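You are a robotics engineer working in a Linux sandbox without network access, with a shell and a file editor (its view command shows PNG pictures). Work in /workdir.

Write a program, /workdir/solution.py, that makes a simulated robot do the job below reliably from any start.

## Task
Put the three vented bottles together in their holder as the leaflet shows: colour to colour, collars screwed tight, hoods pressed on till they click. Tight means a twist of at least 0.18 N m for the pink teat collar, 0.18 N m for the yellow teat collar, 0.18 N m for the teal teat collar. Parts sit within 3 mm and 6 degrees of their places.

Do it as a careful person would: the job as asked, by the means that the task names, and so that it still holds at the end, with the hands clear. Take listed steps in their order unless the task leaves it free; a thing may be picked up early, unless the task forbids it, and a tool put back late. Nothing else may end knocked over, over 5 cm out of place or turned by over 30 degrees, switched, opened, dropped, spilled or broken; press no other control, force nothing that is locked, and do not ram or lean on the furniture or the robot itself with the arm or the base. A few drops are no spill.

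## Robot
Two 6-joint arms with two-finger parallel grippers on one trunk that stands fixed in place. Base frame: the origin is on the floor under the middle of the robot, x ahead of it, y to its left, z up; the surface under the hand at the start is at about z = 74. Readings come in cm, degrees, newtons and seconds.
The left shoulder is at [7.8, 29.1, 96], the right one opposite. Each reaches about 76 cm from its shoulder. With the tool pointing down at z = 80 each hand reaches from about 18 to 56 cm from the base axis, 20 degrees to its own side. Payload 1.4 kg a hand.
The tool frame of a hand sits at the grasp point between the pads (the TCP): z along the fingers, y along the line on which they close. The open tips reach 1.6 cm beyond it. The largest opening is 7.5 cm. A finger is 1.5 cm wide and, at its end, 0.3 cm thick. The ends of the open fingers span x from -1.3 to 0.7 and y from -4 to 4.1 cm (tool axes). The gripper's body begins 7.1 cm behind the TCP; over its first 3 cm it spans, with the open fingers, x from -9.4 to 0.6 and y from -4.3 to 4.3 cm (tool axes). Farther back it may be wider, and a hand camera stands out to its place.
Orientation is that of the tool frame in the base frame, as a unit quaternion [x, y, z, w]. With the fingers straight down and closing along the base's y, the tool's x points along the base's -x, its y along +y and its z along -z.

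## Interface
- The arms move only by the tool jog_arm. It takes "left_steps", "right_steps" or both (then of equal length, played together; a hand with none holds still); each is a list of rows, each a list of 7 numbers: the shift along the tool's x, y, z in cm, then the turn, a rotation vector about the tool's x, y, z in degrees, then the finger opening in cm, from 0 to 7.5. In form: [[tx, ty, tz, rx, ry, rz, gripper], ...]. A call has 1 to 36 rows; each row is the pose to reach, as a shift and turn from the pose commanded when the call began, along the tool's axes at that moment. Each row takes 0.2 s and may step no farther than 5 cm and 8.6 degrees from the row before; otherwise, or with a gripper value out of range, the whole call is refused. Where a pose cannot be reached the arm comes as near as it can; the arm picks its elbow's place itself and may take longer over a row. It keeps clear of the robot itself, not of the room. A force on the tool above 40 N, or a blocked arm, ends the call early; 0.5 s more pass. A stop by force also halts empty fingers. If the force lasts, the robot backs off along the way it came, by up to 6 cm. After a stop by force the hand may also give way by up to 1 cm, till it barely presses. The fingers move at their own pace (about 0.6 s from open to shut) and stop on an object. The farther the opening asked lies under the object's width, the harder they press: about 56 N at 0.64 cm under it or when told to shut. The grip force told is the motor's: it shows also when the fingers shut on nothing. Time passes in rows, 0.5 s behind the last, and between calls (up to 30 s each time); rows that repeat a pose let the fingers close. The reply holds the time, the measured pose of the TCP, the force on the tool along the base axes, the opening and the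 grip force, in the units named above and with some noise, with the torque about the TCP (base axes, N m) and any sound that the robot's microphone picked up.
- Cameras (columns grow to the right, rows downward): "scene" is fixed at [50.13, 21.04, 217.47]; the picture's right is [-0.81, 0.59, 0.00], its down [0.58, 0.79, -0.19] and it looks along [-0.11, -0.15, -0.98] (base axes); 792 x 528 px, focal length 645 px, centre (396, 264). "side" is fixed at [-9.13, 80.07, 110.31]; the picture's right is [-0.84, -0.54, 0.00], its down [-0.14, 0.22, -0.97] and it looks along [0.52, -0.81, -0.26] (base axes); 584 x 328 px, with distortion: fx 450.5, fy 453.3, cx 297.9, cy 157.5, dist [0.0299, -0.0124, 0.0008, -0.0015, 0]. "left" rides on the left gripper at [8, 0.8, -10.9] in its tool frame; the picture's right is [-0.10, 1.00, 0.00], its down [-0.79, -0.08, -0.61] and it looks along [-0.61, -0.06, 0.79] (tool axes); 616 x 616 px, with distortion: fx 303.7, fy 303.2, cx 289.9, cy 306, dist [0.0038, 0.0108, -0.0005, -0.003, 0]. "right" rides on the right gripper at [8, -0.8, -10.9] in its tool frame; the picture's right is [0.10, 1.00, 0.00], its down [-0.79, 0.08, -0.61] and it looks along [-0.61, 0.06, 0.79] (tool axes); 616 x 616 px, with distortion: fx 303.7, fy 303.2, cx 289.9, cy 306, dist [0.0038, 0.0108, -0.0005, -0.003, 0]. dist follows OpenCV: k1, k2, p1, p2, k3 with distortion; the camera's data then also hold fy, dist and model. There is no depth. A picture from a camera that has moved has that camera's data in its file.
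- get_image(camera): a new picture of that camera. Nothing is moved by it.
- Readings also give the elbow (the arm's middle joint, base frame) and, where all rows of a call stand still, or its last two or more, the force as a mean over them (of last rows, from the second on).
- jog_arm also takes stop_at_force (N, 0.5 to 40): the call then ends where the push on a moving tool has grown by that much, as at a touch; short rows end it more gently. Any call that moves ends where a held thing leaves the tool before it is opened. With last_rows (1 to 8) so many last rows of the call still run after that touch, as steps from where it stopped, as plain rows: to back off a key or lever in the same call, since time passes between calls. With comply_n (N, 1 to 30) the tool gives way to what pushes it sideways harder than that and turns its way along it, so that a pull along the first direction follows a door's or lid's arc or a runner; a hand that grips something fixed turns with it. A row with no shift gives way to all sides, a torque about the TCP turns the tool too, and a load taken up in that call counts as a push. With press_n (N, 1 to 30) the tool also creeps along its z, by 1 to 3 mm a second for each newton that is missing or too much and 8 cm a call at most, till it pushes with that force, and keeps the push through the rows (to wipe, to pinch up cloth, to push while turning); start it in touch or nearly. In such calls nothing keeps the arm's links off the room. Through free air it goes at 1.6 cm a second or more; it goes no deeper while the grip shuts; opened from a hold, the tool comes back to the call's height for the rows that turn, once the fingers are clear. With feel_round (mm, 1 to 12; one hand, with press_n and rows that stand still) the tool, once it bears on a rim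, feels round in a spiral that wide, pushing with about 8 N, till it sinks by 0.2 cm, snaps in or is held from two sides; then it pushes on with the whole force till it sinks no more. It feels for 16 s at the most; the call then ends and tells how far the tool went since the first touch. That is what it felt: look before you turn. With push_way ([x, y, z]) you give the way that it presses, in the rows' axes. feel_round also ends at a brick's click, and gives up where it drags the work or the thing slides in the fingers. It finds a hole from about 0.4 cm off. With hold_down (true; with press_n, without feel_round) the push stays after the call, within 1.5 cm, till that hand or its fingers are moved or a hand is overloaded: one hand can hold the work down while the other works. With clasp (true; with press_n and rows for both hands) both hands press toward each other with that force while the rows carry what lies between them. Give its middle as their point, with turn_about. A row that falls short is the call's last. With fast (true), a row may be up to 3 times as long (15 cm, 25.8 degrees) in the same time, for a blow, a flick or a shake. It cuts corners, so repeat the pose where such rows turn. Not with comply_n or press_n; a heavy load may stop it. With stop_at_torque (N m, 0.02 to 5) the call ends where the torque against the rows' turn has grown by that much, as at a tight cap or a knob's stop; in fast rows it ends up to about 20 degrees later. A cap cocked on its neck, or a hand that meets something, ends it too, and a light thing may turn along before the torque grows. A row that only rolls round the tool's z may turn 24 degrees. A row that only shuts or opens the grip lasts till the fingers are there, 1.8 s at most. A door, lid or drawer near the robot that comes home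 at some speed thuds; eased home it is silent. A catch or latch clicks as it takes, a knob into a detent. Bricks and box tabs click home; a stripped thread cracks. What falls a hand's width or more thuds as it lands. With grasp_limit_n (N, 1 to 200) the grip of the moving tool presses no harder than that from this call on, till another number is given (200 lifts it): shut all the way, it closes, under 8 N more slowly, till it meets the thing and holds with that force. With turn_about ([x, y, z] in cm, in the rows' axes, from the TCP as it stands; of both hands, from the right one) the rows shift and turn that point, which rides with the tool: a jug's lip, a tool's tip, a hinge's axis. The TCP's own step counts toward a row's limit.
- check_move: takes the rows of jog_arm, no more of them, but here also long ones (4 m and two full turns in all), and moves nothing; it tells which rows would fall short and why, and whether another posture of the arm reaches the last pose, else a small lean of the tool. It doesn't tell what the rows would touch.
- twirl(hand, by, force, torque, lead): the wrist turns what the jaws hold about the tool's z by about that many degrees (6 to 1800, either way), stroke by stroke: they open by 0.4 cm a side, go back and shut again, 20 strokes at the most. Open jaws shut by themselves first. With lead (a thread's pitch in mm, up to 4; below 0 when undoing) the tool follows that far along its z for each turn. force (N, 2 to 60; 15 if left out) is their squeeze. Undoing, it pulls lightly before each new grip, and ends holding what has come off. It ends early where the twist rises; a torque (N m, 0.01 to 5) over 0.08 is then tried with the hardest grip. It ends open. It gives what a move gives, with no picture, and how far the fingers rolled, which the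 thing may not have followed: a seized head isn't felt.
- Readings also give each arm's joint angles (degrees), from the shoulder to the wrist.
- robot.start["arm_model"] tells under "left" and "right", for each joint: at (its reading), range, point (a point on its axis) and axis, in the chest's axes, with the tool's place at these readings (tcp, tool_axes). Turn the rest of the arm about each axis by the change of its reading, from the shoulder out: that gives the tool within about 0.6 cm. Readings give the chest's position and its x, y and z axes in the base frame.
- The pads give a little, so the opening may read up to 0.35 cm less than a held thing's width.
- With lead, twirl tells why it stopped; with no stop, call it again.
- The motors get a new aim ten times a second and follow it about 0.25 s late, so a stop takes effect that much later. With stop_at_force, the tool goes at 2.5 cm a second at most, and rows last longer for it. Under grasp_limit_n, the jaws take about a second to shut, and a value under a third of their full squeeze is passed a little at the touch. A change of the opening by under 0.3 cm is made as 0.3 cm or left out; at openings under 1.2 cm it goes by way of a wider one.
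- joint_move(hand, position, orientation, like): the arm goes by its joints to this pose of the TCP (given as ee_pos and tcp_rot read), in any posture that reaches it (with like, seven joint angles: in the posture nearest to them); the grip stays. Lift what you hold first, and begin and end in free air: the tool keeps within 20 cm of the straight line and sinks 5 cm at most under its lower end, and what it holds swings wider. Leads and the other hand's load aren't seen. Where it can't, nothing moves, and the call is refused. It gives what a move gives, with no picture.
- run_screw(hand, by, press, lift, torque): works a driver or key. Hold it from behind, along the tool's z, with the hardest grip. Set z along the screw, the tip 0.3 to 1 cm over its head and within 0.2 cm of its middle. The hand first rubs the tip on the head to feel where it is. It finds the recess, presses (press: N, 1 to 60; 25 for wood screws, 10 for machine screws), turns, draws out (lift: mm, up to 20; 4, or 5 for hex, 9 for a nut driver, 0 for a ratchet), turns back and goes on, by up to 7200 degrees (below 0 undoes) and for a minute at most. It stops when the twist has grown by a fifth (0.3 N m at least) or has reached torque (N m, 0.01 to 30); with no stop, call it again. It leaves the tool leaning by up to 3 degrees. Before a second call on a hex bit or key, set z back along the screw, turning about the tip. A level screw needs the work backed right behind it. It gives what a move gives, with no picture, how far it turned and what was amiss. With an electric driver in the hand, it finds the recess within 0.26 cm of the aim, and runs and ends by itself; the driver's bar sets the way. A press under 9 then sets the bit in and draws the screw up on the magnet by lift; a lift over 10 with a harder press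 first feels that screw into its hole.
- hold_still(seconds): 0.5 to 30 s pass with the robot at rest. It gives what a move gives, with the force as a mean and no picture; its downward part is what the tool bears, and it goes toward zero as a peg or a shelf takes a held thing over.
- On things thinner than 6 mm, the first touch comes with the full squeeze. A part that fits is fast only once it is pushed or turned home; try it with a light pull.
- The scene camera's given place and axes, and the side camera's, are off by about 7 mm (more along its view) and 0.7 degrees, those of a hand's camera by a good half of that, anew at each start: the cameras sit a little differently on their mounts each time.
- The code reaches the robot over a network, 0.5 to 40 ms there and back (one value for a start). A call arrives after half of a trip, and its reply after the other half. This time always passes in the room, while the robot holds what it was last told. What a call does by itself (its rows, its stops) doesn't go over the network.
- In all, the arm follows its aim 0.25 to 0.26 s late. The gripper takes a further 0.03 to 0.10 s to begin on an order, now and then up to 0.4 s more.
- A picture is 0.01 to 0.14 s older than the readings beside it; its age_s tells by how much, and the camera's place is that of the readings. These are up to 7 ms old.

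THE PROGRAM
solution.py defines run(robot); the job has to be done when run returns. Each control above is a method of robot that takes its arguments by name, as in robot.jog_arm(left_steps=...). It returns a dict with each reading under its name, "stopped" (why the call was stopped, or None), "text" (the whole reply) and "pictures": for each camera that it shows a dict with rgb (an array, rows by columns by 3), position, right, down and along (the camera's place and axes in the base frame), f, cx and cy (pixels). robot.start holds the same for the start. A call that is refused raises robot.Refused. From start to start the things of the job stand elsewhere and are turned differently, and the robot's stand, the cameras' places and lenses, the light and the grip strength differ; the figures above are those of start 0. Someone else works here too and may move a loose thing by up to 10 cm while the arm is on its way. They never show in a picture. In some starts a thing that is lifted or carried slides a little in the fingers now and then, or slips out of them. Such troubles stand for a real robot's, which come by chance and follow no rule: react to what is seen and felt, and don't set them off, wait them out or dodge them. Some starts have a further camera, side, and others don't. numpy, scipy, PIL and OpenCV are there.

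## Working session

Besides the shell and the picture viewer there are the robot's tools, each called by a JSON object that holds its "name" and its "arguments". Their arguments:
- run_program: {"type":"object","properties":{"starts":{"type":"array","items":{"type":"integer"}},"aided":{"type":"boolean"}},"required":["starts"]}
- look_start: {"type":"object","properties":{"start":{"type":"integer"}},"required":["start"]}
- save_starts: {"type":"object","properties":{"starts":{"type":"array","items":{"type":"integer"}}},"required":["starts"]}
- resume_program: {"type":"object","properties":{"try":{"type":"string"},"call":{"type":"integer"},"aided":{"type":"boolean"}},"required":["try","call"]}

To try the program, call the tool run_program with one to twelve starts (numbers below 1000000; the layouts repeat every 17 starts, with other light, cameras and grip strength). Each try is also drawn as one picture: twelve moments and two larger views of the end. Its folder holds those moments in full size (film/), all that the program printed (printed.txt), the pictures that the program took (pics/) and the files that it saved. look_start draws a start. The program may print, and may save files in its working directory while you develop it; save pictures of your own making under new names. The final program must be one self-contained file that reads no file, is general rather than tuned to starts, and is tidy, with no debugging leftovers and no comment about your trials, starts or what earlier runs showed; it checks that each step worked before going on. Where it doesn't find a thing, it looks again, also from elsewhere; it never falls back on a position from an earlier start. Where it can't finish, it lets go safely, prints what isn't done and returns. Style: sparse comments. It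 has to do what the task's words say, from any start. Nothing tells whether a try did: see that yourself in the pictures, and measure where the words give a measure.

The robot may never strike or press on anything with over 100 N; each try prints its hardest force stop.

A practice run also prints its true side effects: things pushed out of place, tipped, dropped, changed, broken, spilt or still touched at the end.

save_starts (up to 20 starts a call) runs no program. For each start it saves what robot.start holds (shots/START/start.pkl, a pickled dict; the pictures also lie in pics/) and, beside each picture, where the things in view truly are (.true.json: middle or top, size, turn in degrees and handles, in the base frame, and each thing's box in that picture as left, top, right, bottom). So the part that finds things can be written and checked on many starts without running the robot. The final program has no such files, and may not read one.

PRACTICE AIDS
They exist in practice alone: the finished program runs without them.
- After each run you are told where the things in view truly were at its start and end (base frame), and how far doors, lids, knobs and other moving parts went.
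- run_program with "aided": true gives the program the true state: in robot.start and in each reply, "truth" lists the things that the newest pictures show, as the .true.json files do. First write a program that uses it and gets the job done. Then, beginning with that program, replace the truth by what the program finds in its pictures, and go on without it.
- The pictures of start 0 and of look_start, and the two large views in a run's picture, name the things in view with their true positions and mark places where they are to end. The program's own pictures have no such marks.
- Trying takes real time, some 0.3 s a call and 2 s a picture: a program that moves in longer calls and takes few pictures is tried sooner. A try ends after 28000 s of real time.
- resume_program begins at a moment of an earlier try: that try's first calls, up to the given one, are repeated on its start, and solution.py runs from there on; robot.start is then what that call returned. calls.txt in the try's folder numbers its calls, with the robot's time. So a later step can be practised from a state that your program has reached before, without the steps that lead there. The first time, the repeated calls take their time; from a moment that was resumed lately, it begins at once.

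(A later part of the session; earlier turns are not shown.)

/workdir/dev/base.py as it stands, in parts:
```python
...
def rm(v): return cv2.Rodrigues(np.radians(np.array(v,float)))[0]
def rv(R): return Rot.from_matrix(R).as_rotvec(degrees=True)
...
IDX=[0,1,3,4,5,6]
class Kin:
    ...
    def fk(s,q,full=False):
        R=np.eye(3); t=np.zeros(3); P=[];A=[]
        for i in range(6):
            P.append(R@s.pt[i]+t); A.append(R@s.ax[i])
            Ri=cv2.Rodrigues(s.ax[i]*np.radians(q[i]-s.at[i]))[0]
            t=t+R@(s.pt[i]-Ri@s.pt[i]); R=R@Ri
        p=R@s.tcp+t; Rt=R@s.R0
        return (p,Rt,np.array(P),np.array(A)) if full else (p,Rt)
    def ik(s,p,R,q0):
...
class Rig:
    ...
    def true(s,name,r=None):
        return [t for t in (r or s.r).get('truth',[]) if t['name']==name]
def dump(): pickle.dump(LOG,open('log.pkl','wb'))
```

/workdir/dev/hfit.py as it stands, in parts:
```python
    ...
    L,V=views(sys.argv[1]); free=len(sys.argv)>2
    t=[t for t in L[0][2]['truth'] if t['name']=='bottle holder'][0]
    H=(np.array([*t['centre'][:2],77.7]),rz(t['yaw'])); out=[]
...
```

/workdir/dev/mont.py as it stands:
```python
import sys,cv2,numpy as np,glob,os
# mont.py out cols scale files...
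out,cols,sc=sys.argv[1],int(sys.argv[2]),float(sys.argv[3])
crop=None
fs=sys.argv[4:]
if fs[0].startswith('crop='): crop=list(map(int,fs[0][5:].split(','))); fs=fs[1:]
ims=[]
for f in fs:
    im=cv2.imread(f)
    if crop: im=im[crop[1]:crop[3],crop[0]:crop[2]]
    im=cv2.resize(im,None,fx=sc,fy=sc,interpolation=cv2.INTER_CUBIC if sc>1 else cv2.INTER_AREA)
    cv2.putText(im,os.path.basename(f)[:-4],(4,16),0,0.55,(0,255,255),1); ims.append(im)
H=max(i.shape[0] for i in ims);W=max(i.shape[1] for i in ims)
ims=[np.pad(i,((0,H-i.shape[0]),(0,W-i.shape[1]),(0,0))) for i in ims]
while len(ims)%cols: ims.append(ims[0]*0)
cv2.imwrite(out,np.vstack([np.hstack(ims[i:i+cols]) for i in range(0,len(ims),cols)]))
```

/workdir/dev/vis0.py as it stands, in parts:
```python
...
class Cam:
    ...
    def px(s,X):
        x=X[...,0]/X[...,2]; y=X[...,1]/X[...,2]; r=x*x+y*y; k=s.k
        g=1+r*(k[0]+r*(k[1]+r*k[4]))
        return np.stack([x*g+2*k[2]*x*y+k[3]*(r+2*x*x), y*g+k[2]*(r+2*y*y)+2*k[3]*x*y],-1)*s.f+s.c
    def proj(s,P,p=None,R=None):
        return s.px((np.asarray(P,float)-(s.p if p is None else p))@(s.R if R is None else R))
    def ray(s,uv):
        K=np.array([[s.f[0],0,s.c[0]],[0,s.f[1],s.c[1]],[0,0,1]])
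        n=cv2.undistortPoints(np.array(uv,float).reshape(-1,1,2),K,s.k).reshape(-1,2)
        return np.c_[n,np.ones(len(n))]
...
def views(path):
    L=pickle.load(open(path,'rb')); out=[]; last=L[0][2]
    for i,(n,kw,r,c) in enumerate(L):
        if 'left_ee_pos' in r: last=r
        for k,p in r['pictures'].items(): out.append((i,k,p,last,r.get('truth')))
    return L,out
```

```bash
cd /workdir/dev; python3 hfit.py ../runs/004_start0/log.pkl > /dev/null; cat > efit.py <<'E'
from vis0 import *
import sys
run=sys.argv[1]
L=pickle.load(open(run+'/log.pkl','rb')); st=L[0][2]
out=pickle.load(open(run+'/poses.pkl','rb'))
for h in ('left','right'):
    k=Kin(st['arm_model'][h],np.array(st['chest position']))
    D=[o for o in out if o[1]==h and o[7]>330]
    def grav(q):
        p,R,P,A=k.fk(q,True); cm=[P[1],(P[1]+P[2])/2,(P[2]+P[3])/2,P[4],P[5],P[5]+R@[0,0,6]]; m=[0,1.0,1.0,.45,.4,.7]
        return np.array([sum(A[i]@np.cross(cm[j]-P[i],[0,0,-9.8*m[j]]) for j in range(i,6))/100 for i in range(6)])
    def mk(parts):
        sig=np.concatenate([np.ones(6)*(3 if 'j' in parts else 1e-4),np.r_[.4,.4,.4,.4,.4,.4] if 'c' in parts else np.ones(6)*1e-4,np.r_[1,1,1,2,2,2] if 'b' in parts else np.r_[.03,.03,.01,.01,.01,.3],np.ones(6)*(1 if 'g' in parts else 1e-4),np.ones(18)*(1.5 if 'a' in parts else 1e-4),np.ones(6)*(.03 if 's' in parts else 1e-6)])
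        def res(z):
            x=z*sig; r=[]
            for i,_,p,R,cp,cR,q,n in D:
                q=np.array(q)[IDX]
                p0,R0=k.fk(q); lp=R0.T@(cp-p0); lR=R0.T@cR
                p1,R1,P,A=k.fk(q+x[:6]+x[18:24]*grav(q)+x[42:48]*(q-[20,30,90,50,90,0]),True)
                if 'a' in parts:
                    # bends in each link
                    F=np.eye(3); Fs=[]
                    for j in range(6):
                        F=F@cv2.Rodrigues(k.ax[j]*np.radians(q[j]-k.at[j]))[0]; Fs.append(F)
                    for j in range(5,-1,-1):
                        B=rm(Fs[j]@x[24+3*j:27+3*j]); p1=P[j]+B@(p1-P[j]); R1=B@R1
                pc=p1+R1@(lp+x[6:9]); Rc=R1@rm(x[9:12])@lR
                B=rm(x[15:18]); c0=np.array([43.8,3.2,77.7]); pc=c0+B@(pc-c0)+x[12:15]; Rc=B@Rc
                loc=cR.T@(p0-cp)
                r.append(np.r_[(p+R@loc-pc-Rc@loc)/.1,rv(R@Rc.T)/.2])
            return np.r_[np.ravel(r),z]
        o=least_squares(res,np.zeros(len(sig)),max_nfev=6); r=o.fun[:-len(sig)].reshape(-1,6)*[.1,.1,.1,.2,.2,.2]
        x=o.x*sig
        print(h,parts,len(D),'rms',np.sqrt((r**2).mean(0)),'\n   j',x[:6],'cam',x[6:12],'base',x[12:18],'g',x[18:24],'s',x[42:48] if 's' in parts else '')
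        return r
    for parts in ('jc','jcg','jcb','jcbg','jcbgs'): r=mk(parts)
E
python3 efit.py ../runs/004_start0
```

```text
left jc 16 rms [0.13 0.18 0.15 0.21 0.17 0.18] 
   j [ 0.39  1.81 -1.22  1.69  2.7  -1.62] cam [-0.55 -0.28  0.41  0.17  0.05  0.07] base [ 0.07 -0.05 -0.    0.    0.    0.01] g [-0. -0.  0.  0. -0.  0.] s 
left jcg 16 rms [0.11 0.18 0.1  0.25 0.21 0.17] 
   j [ 0.41  2.49 -2.47  1.89  2.67 -1.65] cam [-0.51 -0.27  0.5   0.15 -0.07  0.08] base [ 0.06 -0.04 -0.    0.   -0.    0.06] g [ 0.   -0.06  0.15  0.23 -0.13  0.  ] s 
left jcb 16 rms [0.05 0.08 0.04 0.1  0.16 0.16] 
   j [ 0.23  0.77  1.04  1.52  2.14 -0.96] cam [-0.4  -0.12  0.38  0.04 -0.12  0.04] base [ 1.13 -0.59  0.33  0.2  -1.01 -0.72] g [-0.  0.  0.  0.  0. -0.] s 
left jcbg 16 rms [0.05 0.08 0.04 0.08 0.14 0.16] 
   j [ 0.28  0.16  1.43  1.47  2.24 -0.94] cam [-0.4  -0.13  0.45  0.   -0.13  0.04] base [ 1.24 -0.68  0.43  0.04 -1.04 -0.73] g [-0.    0.05 -0.02  0.13  0.32 -0.  ] s 
left jcbgs 16 rms [0.04 0.08 0.04 0.08 0.14 0.09] 
   j [ 0.41  1.32  0.17  2.06  2.27 -0.89] cam [-0.42 -0.09  0.38  0.02 -0.13  0.03] base [ 1.1  -0.6   0.21  0.03 -1.06 -0.71] g [ 0.   -0.04  0.05  0.01  0.08  0.  ] s [-0.01  0.01 -0.01 -0.   -0.01 -0.  ]
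right jc 12 rms [0.29 0.24 0.33 0.41 0.37 0.14] 
   j [  1.74  -2.94   6.96 -10.17   0.25   2.22] cam [-0.   -0.29 -0.89 -0.11 -0.21  0.1 ] base [-0.12 -0.09  0.   -0.   -0.01 -0.94] g [ 0.  0. -0. -0.  0. -0.] s 
right jcg 12 rms [0.19 0.2  0.18 0.31 0.45 0.13] 
   j [  1.78  -7.4    7.49 -10.05   0.36   2.53] cam [-0.21 -0.26 -0.57 -0.06  0.5   0.11] base [-0.08 -0.05  0.    0.   -0.   -0.63] g [-0.    0.33  0.13 -0.83 -0.41 -0.  ] s 
right jcb 12 rms [0.09 0.09 0.03 0.16 0.13 0.14] 
   j [ 0.89  0.19  2.37 -8.31 -0.95  2.05] cam [-0.1  -0.03  0.13  0.1   0.38  0.04] base [-1.53 -0.87  0.99 -0.31 -1.4  -0.7 ] g [-0.  0.  0.  0.  0. -0.] s 
right jcbg 12 rms [0.09 0.09 0.03 0.14 0.13 0.11] 
   j [ 1.   -0.77  2.15 -8.58 -0.61  1.98] cam [-0.13 -0.02  0.19  0.07  0.4   0.04] base [-1.44 -0.76  1.18 -0.02 -1.25 -0.76] g [-0.    0.07  0.16 -0.1   0.18 -0.  ] s 
right jcbgs 12 rms [0.06 0.07 0.03 0.12 0.12 0.07] 
   j [ 1.05  0.24  1.05 -7.3  -0.54  1.68] cam [-0.06 -0.03  0.25 -0.04  0.41  0.04] base [-1.72 -0.87  0.71 -0.01 -1.08 -1.07] g [ 0.   -0.01  0.05 -0.27  0.05 -0.  ] s [-0.01 -0.01 -0.02 -0.01 -0.   -0.  ]
```

```bash
cd /workdir; P=runs/004_start0/pics; python3 dev/mont.py view/a.png 3 1.0 crop=20,230,616,616 $P/0{33,89,94}_left.png $P/0{67,87,92}_right.png; python3 - <<'E'
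import cv2,numpy as np
a=cv2.imread('view/a.png'); a=(255*(a/255.)**0.5).astype(np.uint8)
b=[]
for s,box in ((5,(200,0,400,140)),(7,(200,0,400,140)),(11,(240,0,440,140))):
    im=cv2.imread(f'shots/{s}/pics/000_side.png')[box[1]:box[3],box[0]:box[2]]
    b.append(cv2.resize((255*(im/255.)**0.5).astype(np.uint8),(596,417),interpolation=cv2.INTER_CUBIC))
cv2.imwrite('view/a.png',np.vstack([a,np.hstack(b)]))
E
```

```text
(no output)
```

View /workdir/view/a.png

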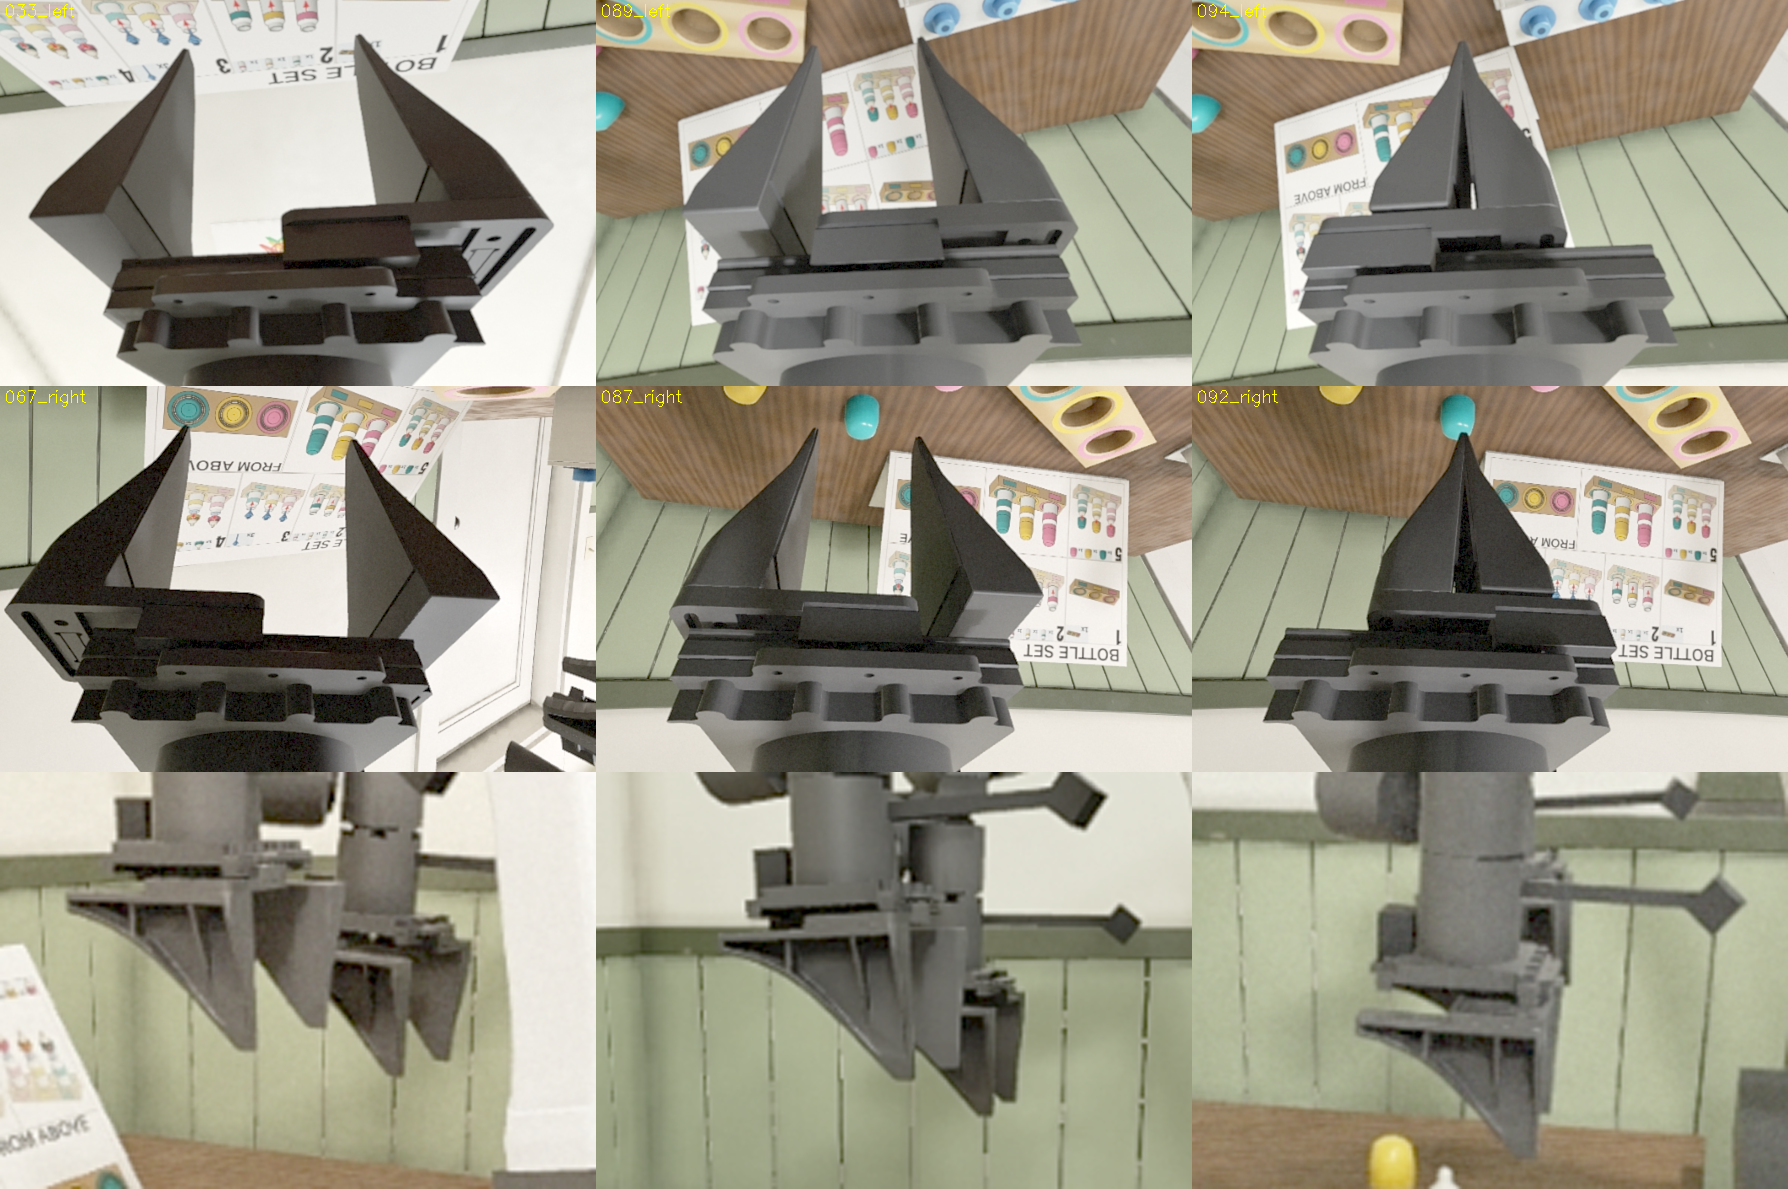

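{"name": "save_starts", "arguments": {"starts": [17,18,19,20,21,22,23,24,25,26,27,28,29,30,31,32,33,34,35,36]}}

```text
shots/17: start.pkl, pics/000_scene.true.json, pics/000_right.true.json, pics/000_left.true.json, pics/000_side.true.json
shots/18: start.pkl, pics/000_scene.true.json, pics/000_right.true.json, pics/000_left.true.json, pics/000_side.true.json
shots/19: start.pkl, pics/000_scene.true.json, pics/000_right.true.json, pics/000_left.true.json, pics/000_side.true.json
shots/20: start.pkl, pics/000_scene.true.json, pics/000_right.true.json, pics/000_left.true.json, pics/000_side.true.json
shots/21: start.pkl, pics/000_scene.true.json, pics/000_right.true.json, pics/000_left.true.json, pics/000_side.true.json
shots/22: start.pkl, pics/000_scene.true.json, pics/000_right.true.json, pics/000_left.true.json, pics/000_side.true.json
shots/23: start.pkl, pics/000_scene.true.json, pics/000_right.true.json, pics/000_left.true.json, pics/000_side.true.json
shots/24: start.pkl, pics/000_scene.true.json, pics/000_right.true.json, pics/000_left.true.json, pics/000_side.true.json
shots/25: start.pkl, pics/000_scene.true.json, pics/000_right.true.json, pics/000_left.true.json, pics/000_side.true.json
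shots/26: start.pkl, pics/000_scene.true.json, pics/000_right.true.json, pics/000_left.true.json, pics/000_side.true.json
shots/27: start.pkl, pics/000_scene.true.json, pics/000_right.true.json, pics/000_left.true.json, pics/000_side.true.json
shots/28: start.pkl, pics/000_scene.true.json, pics/000_right.true.json, pics/000_left.true.json, pics/000_side.true.json
shots/29: start.pkl, pics/000_scene.true.json, pics/000_right.true.json, pics/000_left.true.json, pics/000_side.true.json
shots/30: start.pkl, pics/000_scene.true.json, pics/000_right.true.json, pics/000_left.true.json, pics/000_side.true.json
shots/31: start.pkl, pics/000_scene.true.json, pics/000_right.true.json, pics/000_left.true.json, pics/000_side.true.json
shots/32: start.pkl, pics/000_scene.true.json, pics/000_right.true.json, pics/000_left.true.json, pics/000_side.true.json
shots/33: start.pkl, pics/000_scene.true.json, pics/000_right.true.json, pics/000_left.true.json, pics/000_side.true.json
shots/34: start.pkl, pics/000_scene.true.json, pics/000_right.true.json, pics/000_left.true.json, pics/000_side.true.json
shots/35: start.pkl, pics/000_scene.true.json, pics/000_right.true.json, pics/000_left.true.json, pics/000_side.true.json
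shots/36: start.pkl, pics/000_scene.true.json, pics/000_right.true.json, pics/000_left.true.json, pics/000_side.true.json
```

```bash
cd /workdir/dev; cat > fing.py <<'E'
from vis0 import *
import glob
L,V=views('../runs/004_start0/log.pkl')
M={}
for h in ('left','right'):
    ps=[];Rs=[]
    for i,k,pic,r,tr in V:
        if k==h:
            c=Cam(pic); R=Rot.from_quat(r[k+'_tcp_rot']).as_matrix(); ps.append(R.T@(c.p-r[k+'_ee_pos'])); Rs.append(R.T@c.R)
    M[h]=(np.mean(ps,0),Rot.from_matrix(Rs).mean().as_matrix()); print(h,M[h][0].round(3).tolist(),np.std(ps,0),rv(M[h][1]).round(3).tolist())
pickle.dump(M,open('mount.pkl','wb'))
im=cv2.imread('../runs/004_start0/pics/033_left.png'); c=Cam([v for v in V if v[1]=='left'][0][2])
m=(im.max(2)<135).astype(np.uint8); m[:262]=0; m[520:]=0
cs=max(cv2.findContours(m,cv2.RETR_EXTERNAL,cv2.CHAIN_APPROX_NONE)[0],key=len)[:,0].astype(float)
p,R=M['left']; p=p+[-.4,-.12,.4]; d=c.ray(cs)@R.T
A=p+d*((0.6-p[0])/d[:,:1]); 
for nm,sel,sg in (('L',cs[:,0]<250,-1),('R',cs[:,0]>350,1)):
    B=p+d*((sg*3.75-p[1])/d[:,1:2])
    for i in np.where(sel&(cs[:,1]<470))[0][::14]: print(nm,cs[i],A[i],B[i])
E
python3 fing.py
```

```text
left [7.957, 0.814, -10.966] [0.02 0.02 0.03] [-28.466, -31.377, 91.78]
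right [8.011, -0.798, -10.95] [0.02 0.02 0.02] [-30.563, -27.755, 81.112]
L [210. 469.] [ 0.6  -1.8  -7.37] [-4.82 -3.75 -4.87]
L [211. 455.] [ 0.6  -1.85 -7.05] [-4.6  -3.75 -4.41]
L [211. 441.] [ 0.6  -1.92 -6.7 ] [-4.26 -3.75 -4.  ]
L [212. 427.] [ 0.6  -1.98 -6.33] [-4.02 -3.75 -3.51]
L [212. 413.] [ 0.6  -2.06 -5.92] [-3.67 -3.75 -3.07]
L [213. 399.] [ 0.6  -2.12 -5.48] [-3.42 -3.75 -2.55]
L [213. 385.] [ 0.6  -2.22 -5.  ] [-3.04 -3.75 -2.09]
L [213. 371.] [ 0.6  -2.33 -4.47] [-2.66 -3.75 -1.62]
L [214. 357.] [ 0.6  -2.42 -3.89] [-2.38 -3.75 -1.04]
L [214. 343.] [ 0.6  -2.55 -3.25] [-1.98 -3.75 -0.53]
L [214. 329.] [ 0.6  -2.69 -2.53] [-1.58 -3.75 -0.02]
L [214. 315.] [ 0.6  -2.85 -1.73] [-1.16 -3.75  0.5 ]
L [213. 301.] [ 0.6  -3.07 -0.82] [-0.65 -3.75  0.92]
L [210. 287.] [ 0.6  -3.42  0.22] [ 0.04 -3.75  1.09]
L [202. 279.] [ 0.6  -3.93  0.93] [ 0.87 -3.75  0.48]
L [192. 293.] [ 0.6  -4.11 -0.13] [ 1.12 -3.75 -0.91]
L [185. 296.] [ 0.6  -4.36 -0.31] [ 1.44 -3.75 -1.55]
L [180. 309.] [ 0.6  -4.32 -1.19] [ 1.39 -3.75 -2.25]
L [168. 323.] [ 0.6  -4.53 -2.  ] [ 1.64 -3.75 -3.29]
L [154. 336.] [ 0.6  -4.82 -2.67] [ 1.95 -3.75 -4.21]
L [140. 349.] [ 0.6  -5.09 -3.28] [ 2.21 -3.75 -4.97]
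L [126. 362.] [ 0.6  -5.33 -3.84] [ 2.42 -3.75 -5.6 ]
L [112. 375.] [ 0.6  -5.55 -4.36] [ 2.6  -3.75 -6.14]
L [ 98. 388.] [ 0.6  -5.75 -4.83] [ 2.76 -3.75 -6.61]
L [ 84. 401.] [ 0.6  -5.93 -5.27] [ 2.89 -3.75 -7.01]
L [ 70. 414.] [ 0.6  -6.1  -5.67] [ 3.01 -3.75 -7.37]
L [ 60. 428.] [ 0.6  -6.12 -6.09] [ 3.02 -3.75 -7.65]
L [ 50. 442.] [ 0.6  -6.14 -6.47] [ 3.04 -3.75 -7.9 ]
L [ 57. 455.] [ 0.6  -5.73 -6.82] [ 2.75 -3.75 -7.98]
L [ 71. 467.] [ 0.6  -5.19 -7.14] [ 2.3  -3.75 -7.98]
R [378. 264.] [0.6  3.86 0.95] [0.83 3.75 0.56]
R [374. 277.] [ 0.6   3.47 -0.04] [-0.1   3.75  1.02]
R [362. 280.] [ 0.6   2.95 -0.19] [-1.85  3.75  3.46]
R [370. 284.] [ 0.6   3.21 -0.52] [-0.9   3.75  1.65]
R [372. 295.] [ 0.6   3.13 -1.26] [-1.17  3.75  1.11]
R [371. 296.] [ 0.6   3.08 -1.31] [-1.35  3.75  1.28]
R [376. 307.] [ 0.6   3.12 -1.99] [-1.22  3.75  0.25]
R [378. 321.] [ 0.6   3.02 -2.75] [-1.6   3.75 -0.28]
R [380. 335.] [ 0.6   2.92 -3.43] [-1.98  3.75 -0.79]
R [382. 349.] [ 0.6   2.84 -4.05] [-2.34  3.75 -1.29]
R [384. 363.] [ 0.6   2.77 -4.6 ] [-2.69  3.75 -1.78]
R [387. 377.] [ 0.6   2.73 -5.11] [-2.9   3.75 -2.37]
R [389. 391.] [ 0.6   2.66 -5.58] [-3.23  3.75 -2.83]
R [391. 405.] [ 0.6   2.61 -6.  ] [-3.56  3.75 -3.27]
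R [394. 419.] [ 0.6   2.58 -6.39] [-3.73  3.75 -3.79]
R [396. 433.] [ 0.6   2.53 -6.75] [-4.04  3.75 -4.21]
R [382. 435.] [ 0.6   2.19 -6.78] [-6.61  3.75 -2.86]
R [368. 436.] [ 0.6   1.87 -6.79] [-10.57   3.75  -0.72]
R [354. 436.] [ 0.6   1.54 -6.77] [-17.53   3.75   3.12]
R [570. 459.] [ 0.6   5.87 -7.48] [ 3.45  3.75 -8.74]
R [566. 445.] [ 0.6   6.   -7.19] [ 3.55  3.75 -8.62]
R [556. 431.] [ 0.6   6.01 -6.88] [ 3.56  3.75 -8.44]
R [545. 417.] [ 0.6   6.   -6.53] [ 3.55  3.75 -8.24]
R [534. 403.] [ 0.6   5.99 -6.16] [ 3.54  3.75 -8.02]
R [524. 389.] [ 0.6   6.   -5.75] [ 3.55  3.75 -7.79]
R [511. 375.] [ 0.6   5.94 -5.3 ] [ 3.5   3.75 -7.5 ]
R [497. 364.] [ 0.6   5.79 -4.9 ] [ 3.38  3.75 -7.17]
R [483. 353.] [ 0.6   5.62 -4.47] [ 3.24  3.75 -6.79]
R [469. 343.] [ 0.6   5.43 -4.05] [ 3.06  3.75 -6.36]
R [455. 332.] [ 0.6   5.23 -3.54] [ 2.87  3.75 -5.83]
R [441. 322.] [ 0.6   5.   -3.03] [ 2.62  3.75 -5.21]
R [427. 311.] [ 0.6   4.76 -2.42] [ 2.33  3.75 -4.44]
R [413. 301.] [ 0.6   4.48 -1.81] [ 1.94  3.75 -3.5 ]
R [402. 289.] [ 0.6   4.31 -1.03] [ 1.68  3.75 -2.51]
R [392. 275.] [ 0.6   4.21 -0.  ] [ 1.5   3.75 -1.37]
R [380. 264.] [0.6  3.94 0.94] [1.01 3.75 0.27]
```

```bash
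cd /workdir/dev; cat > fing2.py <<'E'
from vis0 import *
from scipy.sparse import lil_matrix
M=pickle.load(open('mount.pkl','rb'))
ZO=np.array([.6,0,-.6,-1.2,-2,-3,-4,-5]); YO=np.array([.3,.4,.5,.6,.8,1.2,1.65,2.1])
ZI=np.array([.3,-.5,-1.5,-2.5,-3.5]); XI=np.array([-1.2,-1.8,-2.55,-3.25,-3.95])
def model(m,w):
    yo=m[:8]; xi=m[8:13]; x0,x1,a,b=m[13:17]
    P=[];T=[];S=[]
    for sg in (-1,1):
        z=np.linspace(.5,-4.9,28); f=lambda z:np.c_[x0+x1*z,sg*(w/2+np.interp(-z,-ZO,yo)),z]
        P.append(f(z)); T.append(f(z-.05)-f(z+.05)); S+=[sg]*len(z)
        z=np.linspace(.2,-3.4,20); f=lambda z:np.c_[np.interp(-z,-ZI,xi),sg*(w/2+a+b*(1-z)),z]
        P.append(f(z)); T.append(f(z-.05)-f(z+.05)); S+=[-sg]*len(z)
    return np.vstack(P),np.vstack(T),np.array(S)
def score(rgb):
    v=cv2.GaussianBlur(rgb.astype(np.float32),(0,0),.7)
    return v.max(2)+1.5*(v.max(2)-v.min(2))
data=[]
for s in range(37):
    d=pickle.load(open(f'../shots/{s}/start.pkl','rb'))
    for h in ('left','right'):
        c=Cam(d['pictures'][h]); data.append([len(data),h,c,score(c.rgb),7.5])
L,V=views('../runs/004_start0/log.pkl')
for i,k,pic,r,tr in V:
    if k[0]!='s' and (i>76 or i in (29,59)):
        c=Cam(pic); data.append([int(k=='right'),k,c,score(c.rgb),r[k+'_width']])
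N=74; X=np.zeros((N,6)); m=np.r_[YO,XI,.6,0,0,.02]; m0=m.copy()
def pr(d,P,x): return d[2].proj(P,M[d[1]][0]+x[:3],rm(x[3:])@M[d[1]][1])
def meas(d,rng):
    P,T,S=model(m,d[4]); uv=pr(d,P,X[d[0]]); t=pr(d,P+T,X[d[0]])-uv; n=np.c_[t[:,1],-t[:,0]]; n/=np.linalg.norm(n,axis=1)[:,None]; n*=(np.sign(n[:,0])*S)[:,None]
    s=np.arange(-rng,rng+.01,.25); q=(uv[:,None]+s[None,:,None]*n[:,None]).astype(np.float32)
    D=gaussian_filter1d(cv2.remap(d[3],q[...,0],q[...,1],1),3,axis=1,order=1)*4
    k=D.argmax(1); ok=(D.max(1)>5)&(k>0)&(k<len(s)-1)
    if d[4]<1: ok[28:48]=False; ok[76:]=False
    return uv+s[k][:,None]*n,n,ok,D
for d in data[:N]:
    P,T,S=model(m,7.5); gx=cv2.Sobel(cv2.GaussianBlur(np.log(d[3]+20),(0,0),2),-1,1,0); best=(-1e9,)
    for x in np.arange(-.8,.81,.1):
      for y in np.arange(-.6,.61,.1):
        for z in np.arange(-.8,.81,.2):
            uv=d[2].proj(P,M[d[1]][0]+[x,y,z],M[d[1]][1]).round().astype(int); sc=(gx[uv[:,1],uv[:,0]]*S).sum()
            if sc>best[0]: best=(sc,x,y,z)
    X[d[0],:3]=best[1:]
SG=np.array([.25,.25,.25,.25,.25,.25])
for rng in (6,4,3,2,2):
    ms=[meas(d,rng) for d in data]
    for it in range(3):
        H=np.zeros((17+6*N,)*2); g=np.zeros(17+6*N); rs=[]
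        for d,(t,n,ok,_) in zip(data,ms):
            f=lambda v:((pr(d,model(v[:17],d[4])[0],v[17:])-t)*n).sum(1)[ok]
            v=np.r_[m,X[d[0]]]; r=f(v); J=np.array([(f(v+1e-4*e)-r)/1e-4 for e in np.eye(23)]).T
            w=1/(1+(r/.5)**2)/1.0**2; ix=np.r_[0:17,17+6*d[0]:23+6*d[0]]
            H[np.ix_(ix,ix)]+=J.T@(J*w[:,None]); g[ix]+=J.T@(r*w); rs.append(np.median(abs(r)))
        pw=1/np.r_[np.ones(13),.3,.05,.1,.05,np.tile(SG,N)]**2
        dx=-np.linalg.solve(H+np.diag(pw),g+pw*np.r_[m-m0,X.ravel()]); m+=dx[:17]; X+=dx[17:].reshape(N,6)
    print(rng,np.median(rs),max(rs))
np.set_printoptions(precision=3)
print(m[:8],m[8:13],m[13:]); print(X[:2],X[::2].mean(0),X[1::2].mean(0),X.std(0)); print(np.round(rs[N:],2))
E
python3 fing2.py
```

```text
6 0.17083289614665811 0.9105346511585837
4 0.15579308415960094 0.9665626299278673
3 0.19211074400260886 0.9439599876039978
2 0.1360985451333941 0.6737822474047779
2 0.06150639720509995 0.6899516844284874
[0.32  0.419 0.521 0.609 0.899 1.309 1.71  2.107] [-1.414 -2.177 -3.01  -3.86  -4.712] [ 0.623 -0.016 -0.106  0.05 ]
[[-0.425 -0.165  0.814 -0.02   0.009 -0.092]
 [-0.136  0.015  0.493 -0.082  0.287  0.113]] [ 0.111 -0.029  0.005  0.024  0.008  0.005] [-0.107  0.047  0.061 -0.008  0.     0.019] [0.348 0.213 0.389 0.161 0.106 0.089]
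[0.22 0.2  0.49 0.69 0.3  0.31]
```

```bash
cd /workdir/dev; cat > fr.py <<'E'
from vis0 import *
L=pickle.load(open('../runs/004_start0/log.pkl','rb')); st=L[0][2]
for h in ('left','right'):
    k=Kin(st['arm_model'][h],np.array(st['chest position'])); q=np.array(st[h+'_joint angles'])[IDX]; pc=q
    for n,kw,r,c in L:
        if n=='jog_arm' and h+'_steps' in kw:
            q=k.ik(np.array(r[h+'_ee_pos']),Rot.from_quat(r[h+'_tcp_rot']).as_matrix(),np.array(r[h+'_joint angles'])[IDX])
            qc=k.ik(*c[h],q); print(h[0],(qc-pc).round(0),(q-qc)); pc=qc
E
python3 fr.py
```

```text
l [-18.  -5.   2.  -7.  -0. -28.] [ 0.1   0.64  0.23 -0.29  0.38  0.29]
l [ 19.  17. -16. -11.   0.  -0.] [-0.05 -0.96  0.99  0.12  0.12  0.55]
l [  3.  10.  -4. -10.   0.  -0.] [-0.1  -0.92  1.08  0.21  0.07  0.54]
l [ -1.   7.   3. -10.  -0.  -0.] [ 0.2  -0.99  0.19 -0.11  0.04  0.26]
l [ -3.   0.  10. -10.   0.   0.] [ 0.05 -0.55 -0.45  0.52 -0.02  0.05]
l [ 8. -5. -6. 13. 20. 40.] [-0.12  0.65  0.93 -0.54 -0.3  -0.05]
l [-10.  -5.   8.  -6. -36. -69.] [ 0.11 -0.21  0.37 -0.28  0.35  0.37]
l [  2.  15. -27.  33.  16.  29.] [-0.12 -0.69  0.41 -0.22 -0.31 -0.14]
l [-1. -2.  4.  3. -0. 55.] [ 0.29  0.99 -0.19 -0.26  0.28 -0.16]
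l [  10.   -0.    0.   -0.    0. -110.] [-0.16  1.12 -0.47  0.5   0.07  0.62]
l [ -4. -25.  42. -63.   0.  55.] [-0.14  1.09 -0.59  0.38 -0.45 -0.53]
l [ -1.   2.  -3. -11.  22.  14.] [ 0.24 -0.76  0.6   0.51 -0.43 -0.49]
l [ -4.   7.  10. -33.   4.  -6.] [ 0.13 -0.96 -0.22  0.57 -0.64  0.2 ]
l [ 10.   9. -15.   6.  -1.  -0.] [-0.09 -0.74  0.75 -0.56  0.16  0.26]
l [ -8. -13. -22.  89. -26.  -7.] [ 0.4  -1.07  1.26 -0.67  0.62  0.62]
l [-29.   2.  -1.  -5.   0.  -0.] [ 0.14 -1.2   1.53 -0.29  0.52 -0.45]
l [ -0.   5.   9. -14.  -0.  -0.] [ 0.12 -1.04  0.5  -0.59  0.53 -0.36]
l [ -6.  -9.  24. -35.   0.  -0.] [ 0.2   0.81 -0.33  0.26  0.29 -0.3 ]
l [  9.   1. -30.  65.  -0.   0.] [-0.17 -0.64  0.39 -0.31  0.04 -0.11]
l [  0.   2.  13. -15.   0.   0.] [-0.18 -1.02 -0.18  0.4   0.04 -0.11]
l [ 15. -17.   6.  21.  -0.   0.] [ 0.36  0.35  0.07 -0.67 -0.08  0.27]
l [ -1.  -3.  21. -28.   0.   0.] [ 0.66  0.14 -0.27  0.58 -0.04  0.5 ]
l [ -7.   9. -34.  25.  -0.  -0.] [-0.02 -1.06  1.07 -0.5   0.04 -0.12]
l [ 0.  0. -0.  0.  0.  0.] [-0.09 -0.76  0.69 -0.29  0.14 -0.08]
l [-0.  0. -0.  0. -0. -0.] [-0.15 -0.61  0.67 -0.07  0.1  -0.13]
r [38. -1. -3. -6. -1. 28.] [-0.12 -0.22  0.46  0.39 -0.75 -0.52]
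r [ 20.  14.   5. -20.   0.   0.] [-0.4  -0.57 -0.08  0.6  -0.39 -0.37]
r [  1.  -3.  21. -28.  -0.  -0.] [-0.25  0.57 -0.58  0.36 -0.35 -0.17]
r [  0. -11.  27. -41.   0.   0.] [-0.25  0.68 -0.6   0.58 -0.56  0.18]
r [ -6.  29. -57.  53.   0.   0.] [ 0.07 -0.87  0.75 -0.23  0.12 -0.13]
r [ -0. -12.  37. -56.  -0.   0.] [-0.05  0.84 -0.47  0.45 -0.25  0.28]
r [  6.   2. -39.  61.   0.  -0.] [-0.2  -0.66  0.69 -0.48  0.02 -0.32]
r [  9.  14. -20.   1.  -0.   0.] [-0.07 -0.59  0.27  0.05 -0.26 -0.09]
r [ 1.  8. -0. -8.  0.  0.] [-0.14 -0.67  0.11  0.89 -0.08  0.04]
r [  1. -11.   9.  10.  20.  40.] [-0.24  1.21 -0.31 -0.83 -0.46 -0.54]
r [ -7.  -2.   3.  -5. -36. -69.] [ 0.48 -0.71  0.43 -0.5   0.75  0.5 ]
r [  6.   7.  -8.  27.  16. -35.] [-0.15 -0.66  0.74 -0.55 -0.56  0.24]
r [-11.   0.  -0.   0.   0. 129.] [ 0.15  0.9  -0.33  0.31 -0.12 -0.75]
r [-21. -36.  29.  -3.  -0. -65.] [ 0.07  0.49 -0.36 -0.56  0.5   0.6 ]
r [ 0. -0. -0.  0.  0.  0.] [ 0.1   0.38 -0.22 -0.72  0.49  0.38]
r [ 0.  0. -0.  0.  0. -0.] [ 0.06  0.45 -0.3  -0.6   0.45  0.12]
```

```bash
cd /workdir/dev; cat > col.py <<'E'
from vis0 import *
import json,collections
R=collections.defaultdict(list)
for s in range(37):
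    d=pickle.load(open(f'../shots/{s}/start.pkl','rb'))
    for cam in ('scene','left','right'):
        rgb=d['pictures'][cam]['rgb']; h=cv2.cvtColor(cv2.GaussianBlur(rgb,(0,0),.8).astype(np.float32)/255,cv2.COLOR_RGB2HSV)
        for t in json.load(open(f'../shots/{s}/pics/000_{cam}.true.json'))['things']:
            if 'box' not in t: continue
            a,b,c,e=t['box']; px=h[b:e+1,a:c+1].reshape(-1,3)
            if t['name']=='leaflet' or t['name']=='drying stand': continue
            R[t['name']].append(px[::max(1,len(px)//1500)])
names=['bottle holder','vent tube']+[f'{c} {k}' for k in ('vented bottle','teat collar','bottle hood') for c in ('pink','yellow','teal')]
ims=[]
for n in names:
    p=np.vstack(R[n]); p=p[p[:,2]>.12]; H=np.histogram2d(p[:,1],(p[:,0]+60)%360,bins=(100,360),range=((0,1),(0,360)))[0]
    im=cv2.applyColorMap((np.log1p(H)/np.log1p(H.max())*255).astype(np.uint8),cv2.COLORMAP_INFERNO); im=cv2.resize(im,None,fx=2,fy=2,interpolation=0)
    for x in range(0,360,20): cv2.line(im,(2*x,190),(2*x,200),(255,255,255)); cv2.putText(im,str((x-60)%360),(2*x,188),0,.35,(255,255,255))
    for y in range(0,100,20): cv2.line(im,(0,2*y),(720,2*y),(70,70,70))
    cv2.putText(im,n,(540,30),0,.5,(255,255,255)); ims.append(im)
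ims.append(ims[0]*0)
cv2.imwrite('../view/a.png',np.vstack([np.hstack(ims[i:i+2]) for i in range(0,12,2)]))
E
python3 col.py
```

```text
(no output)
```

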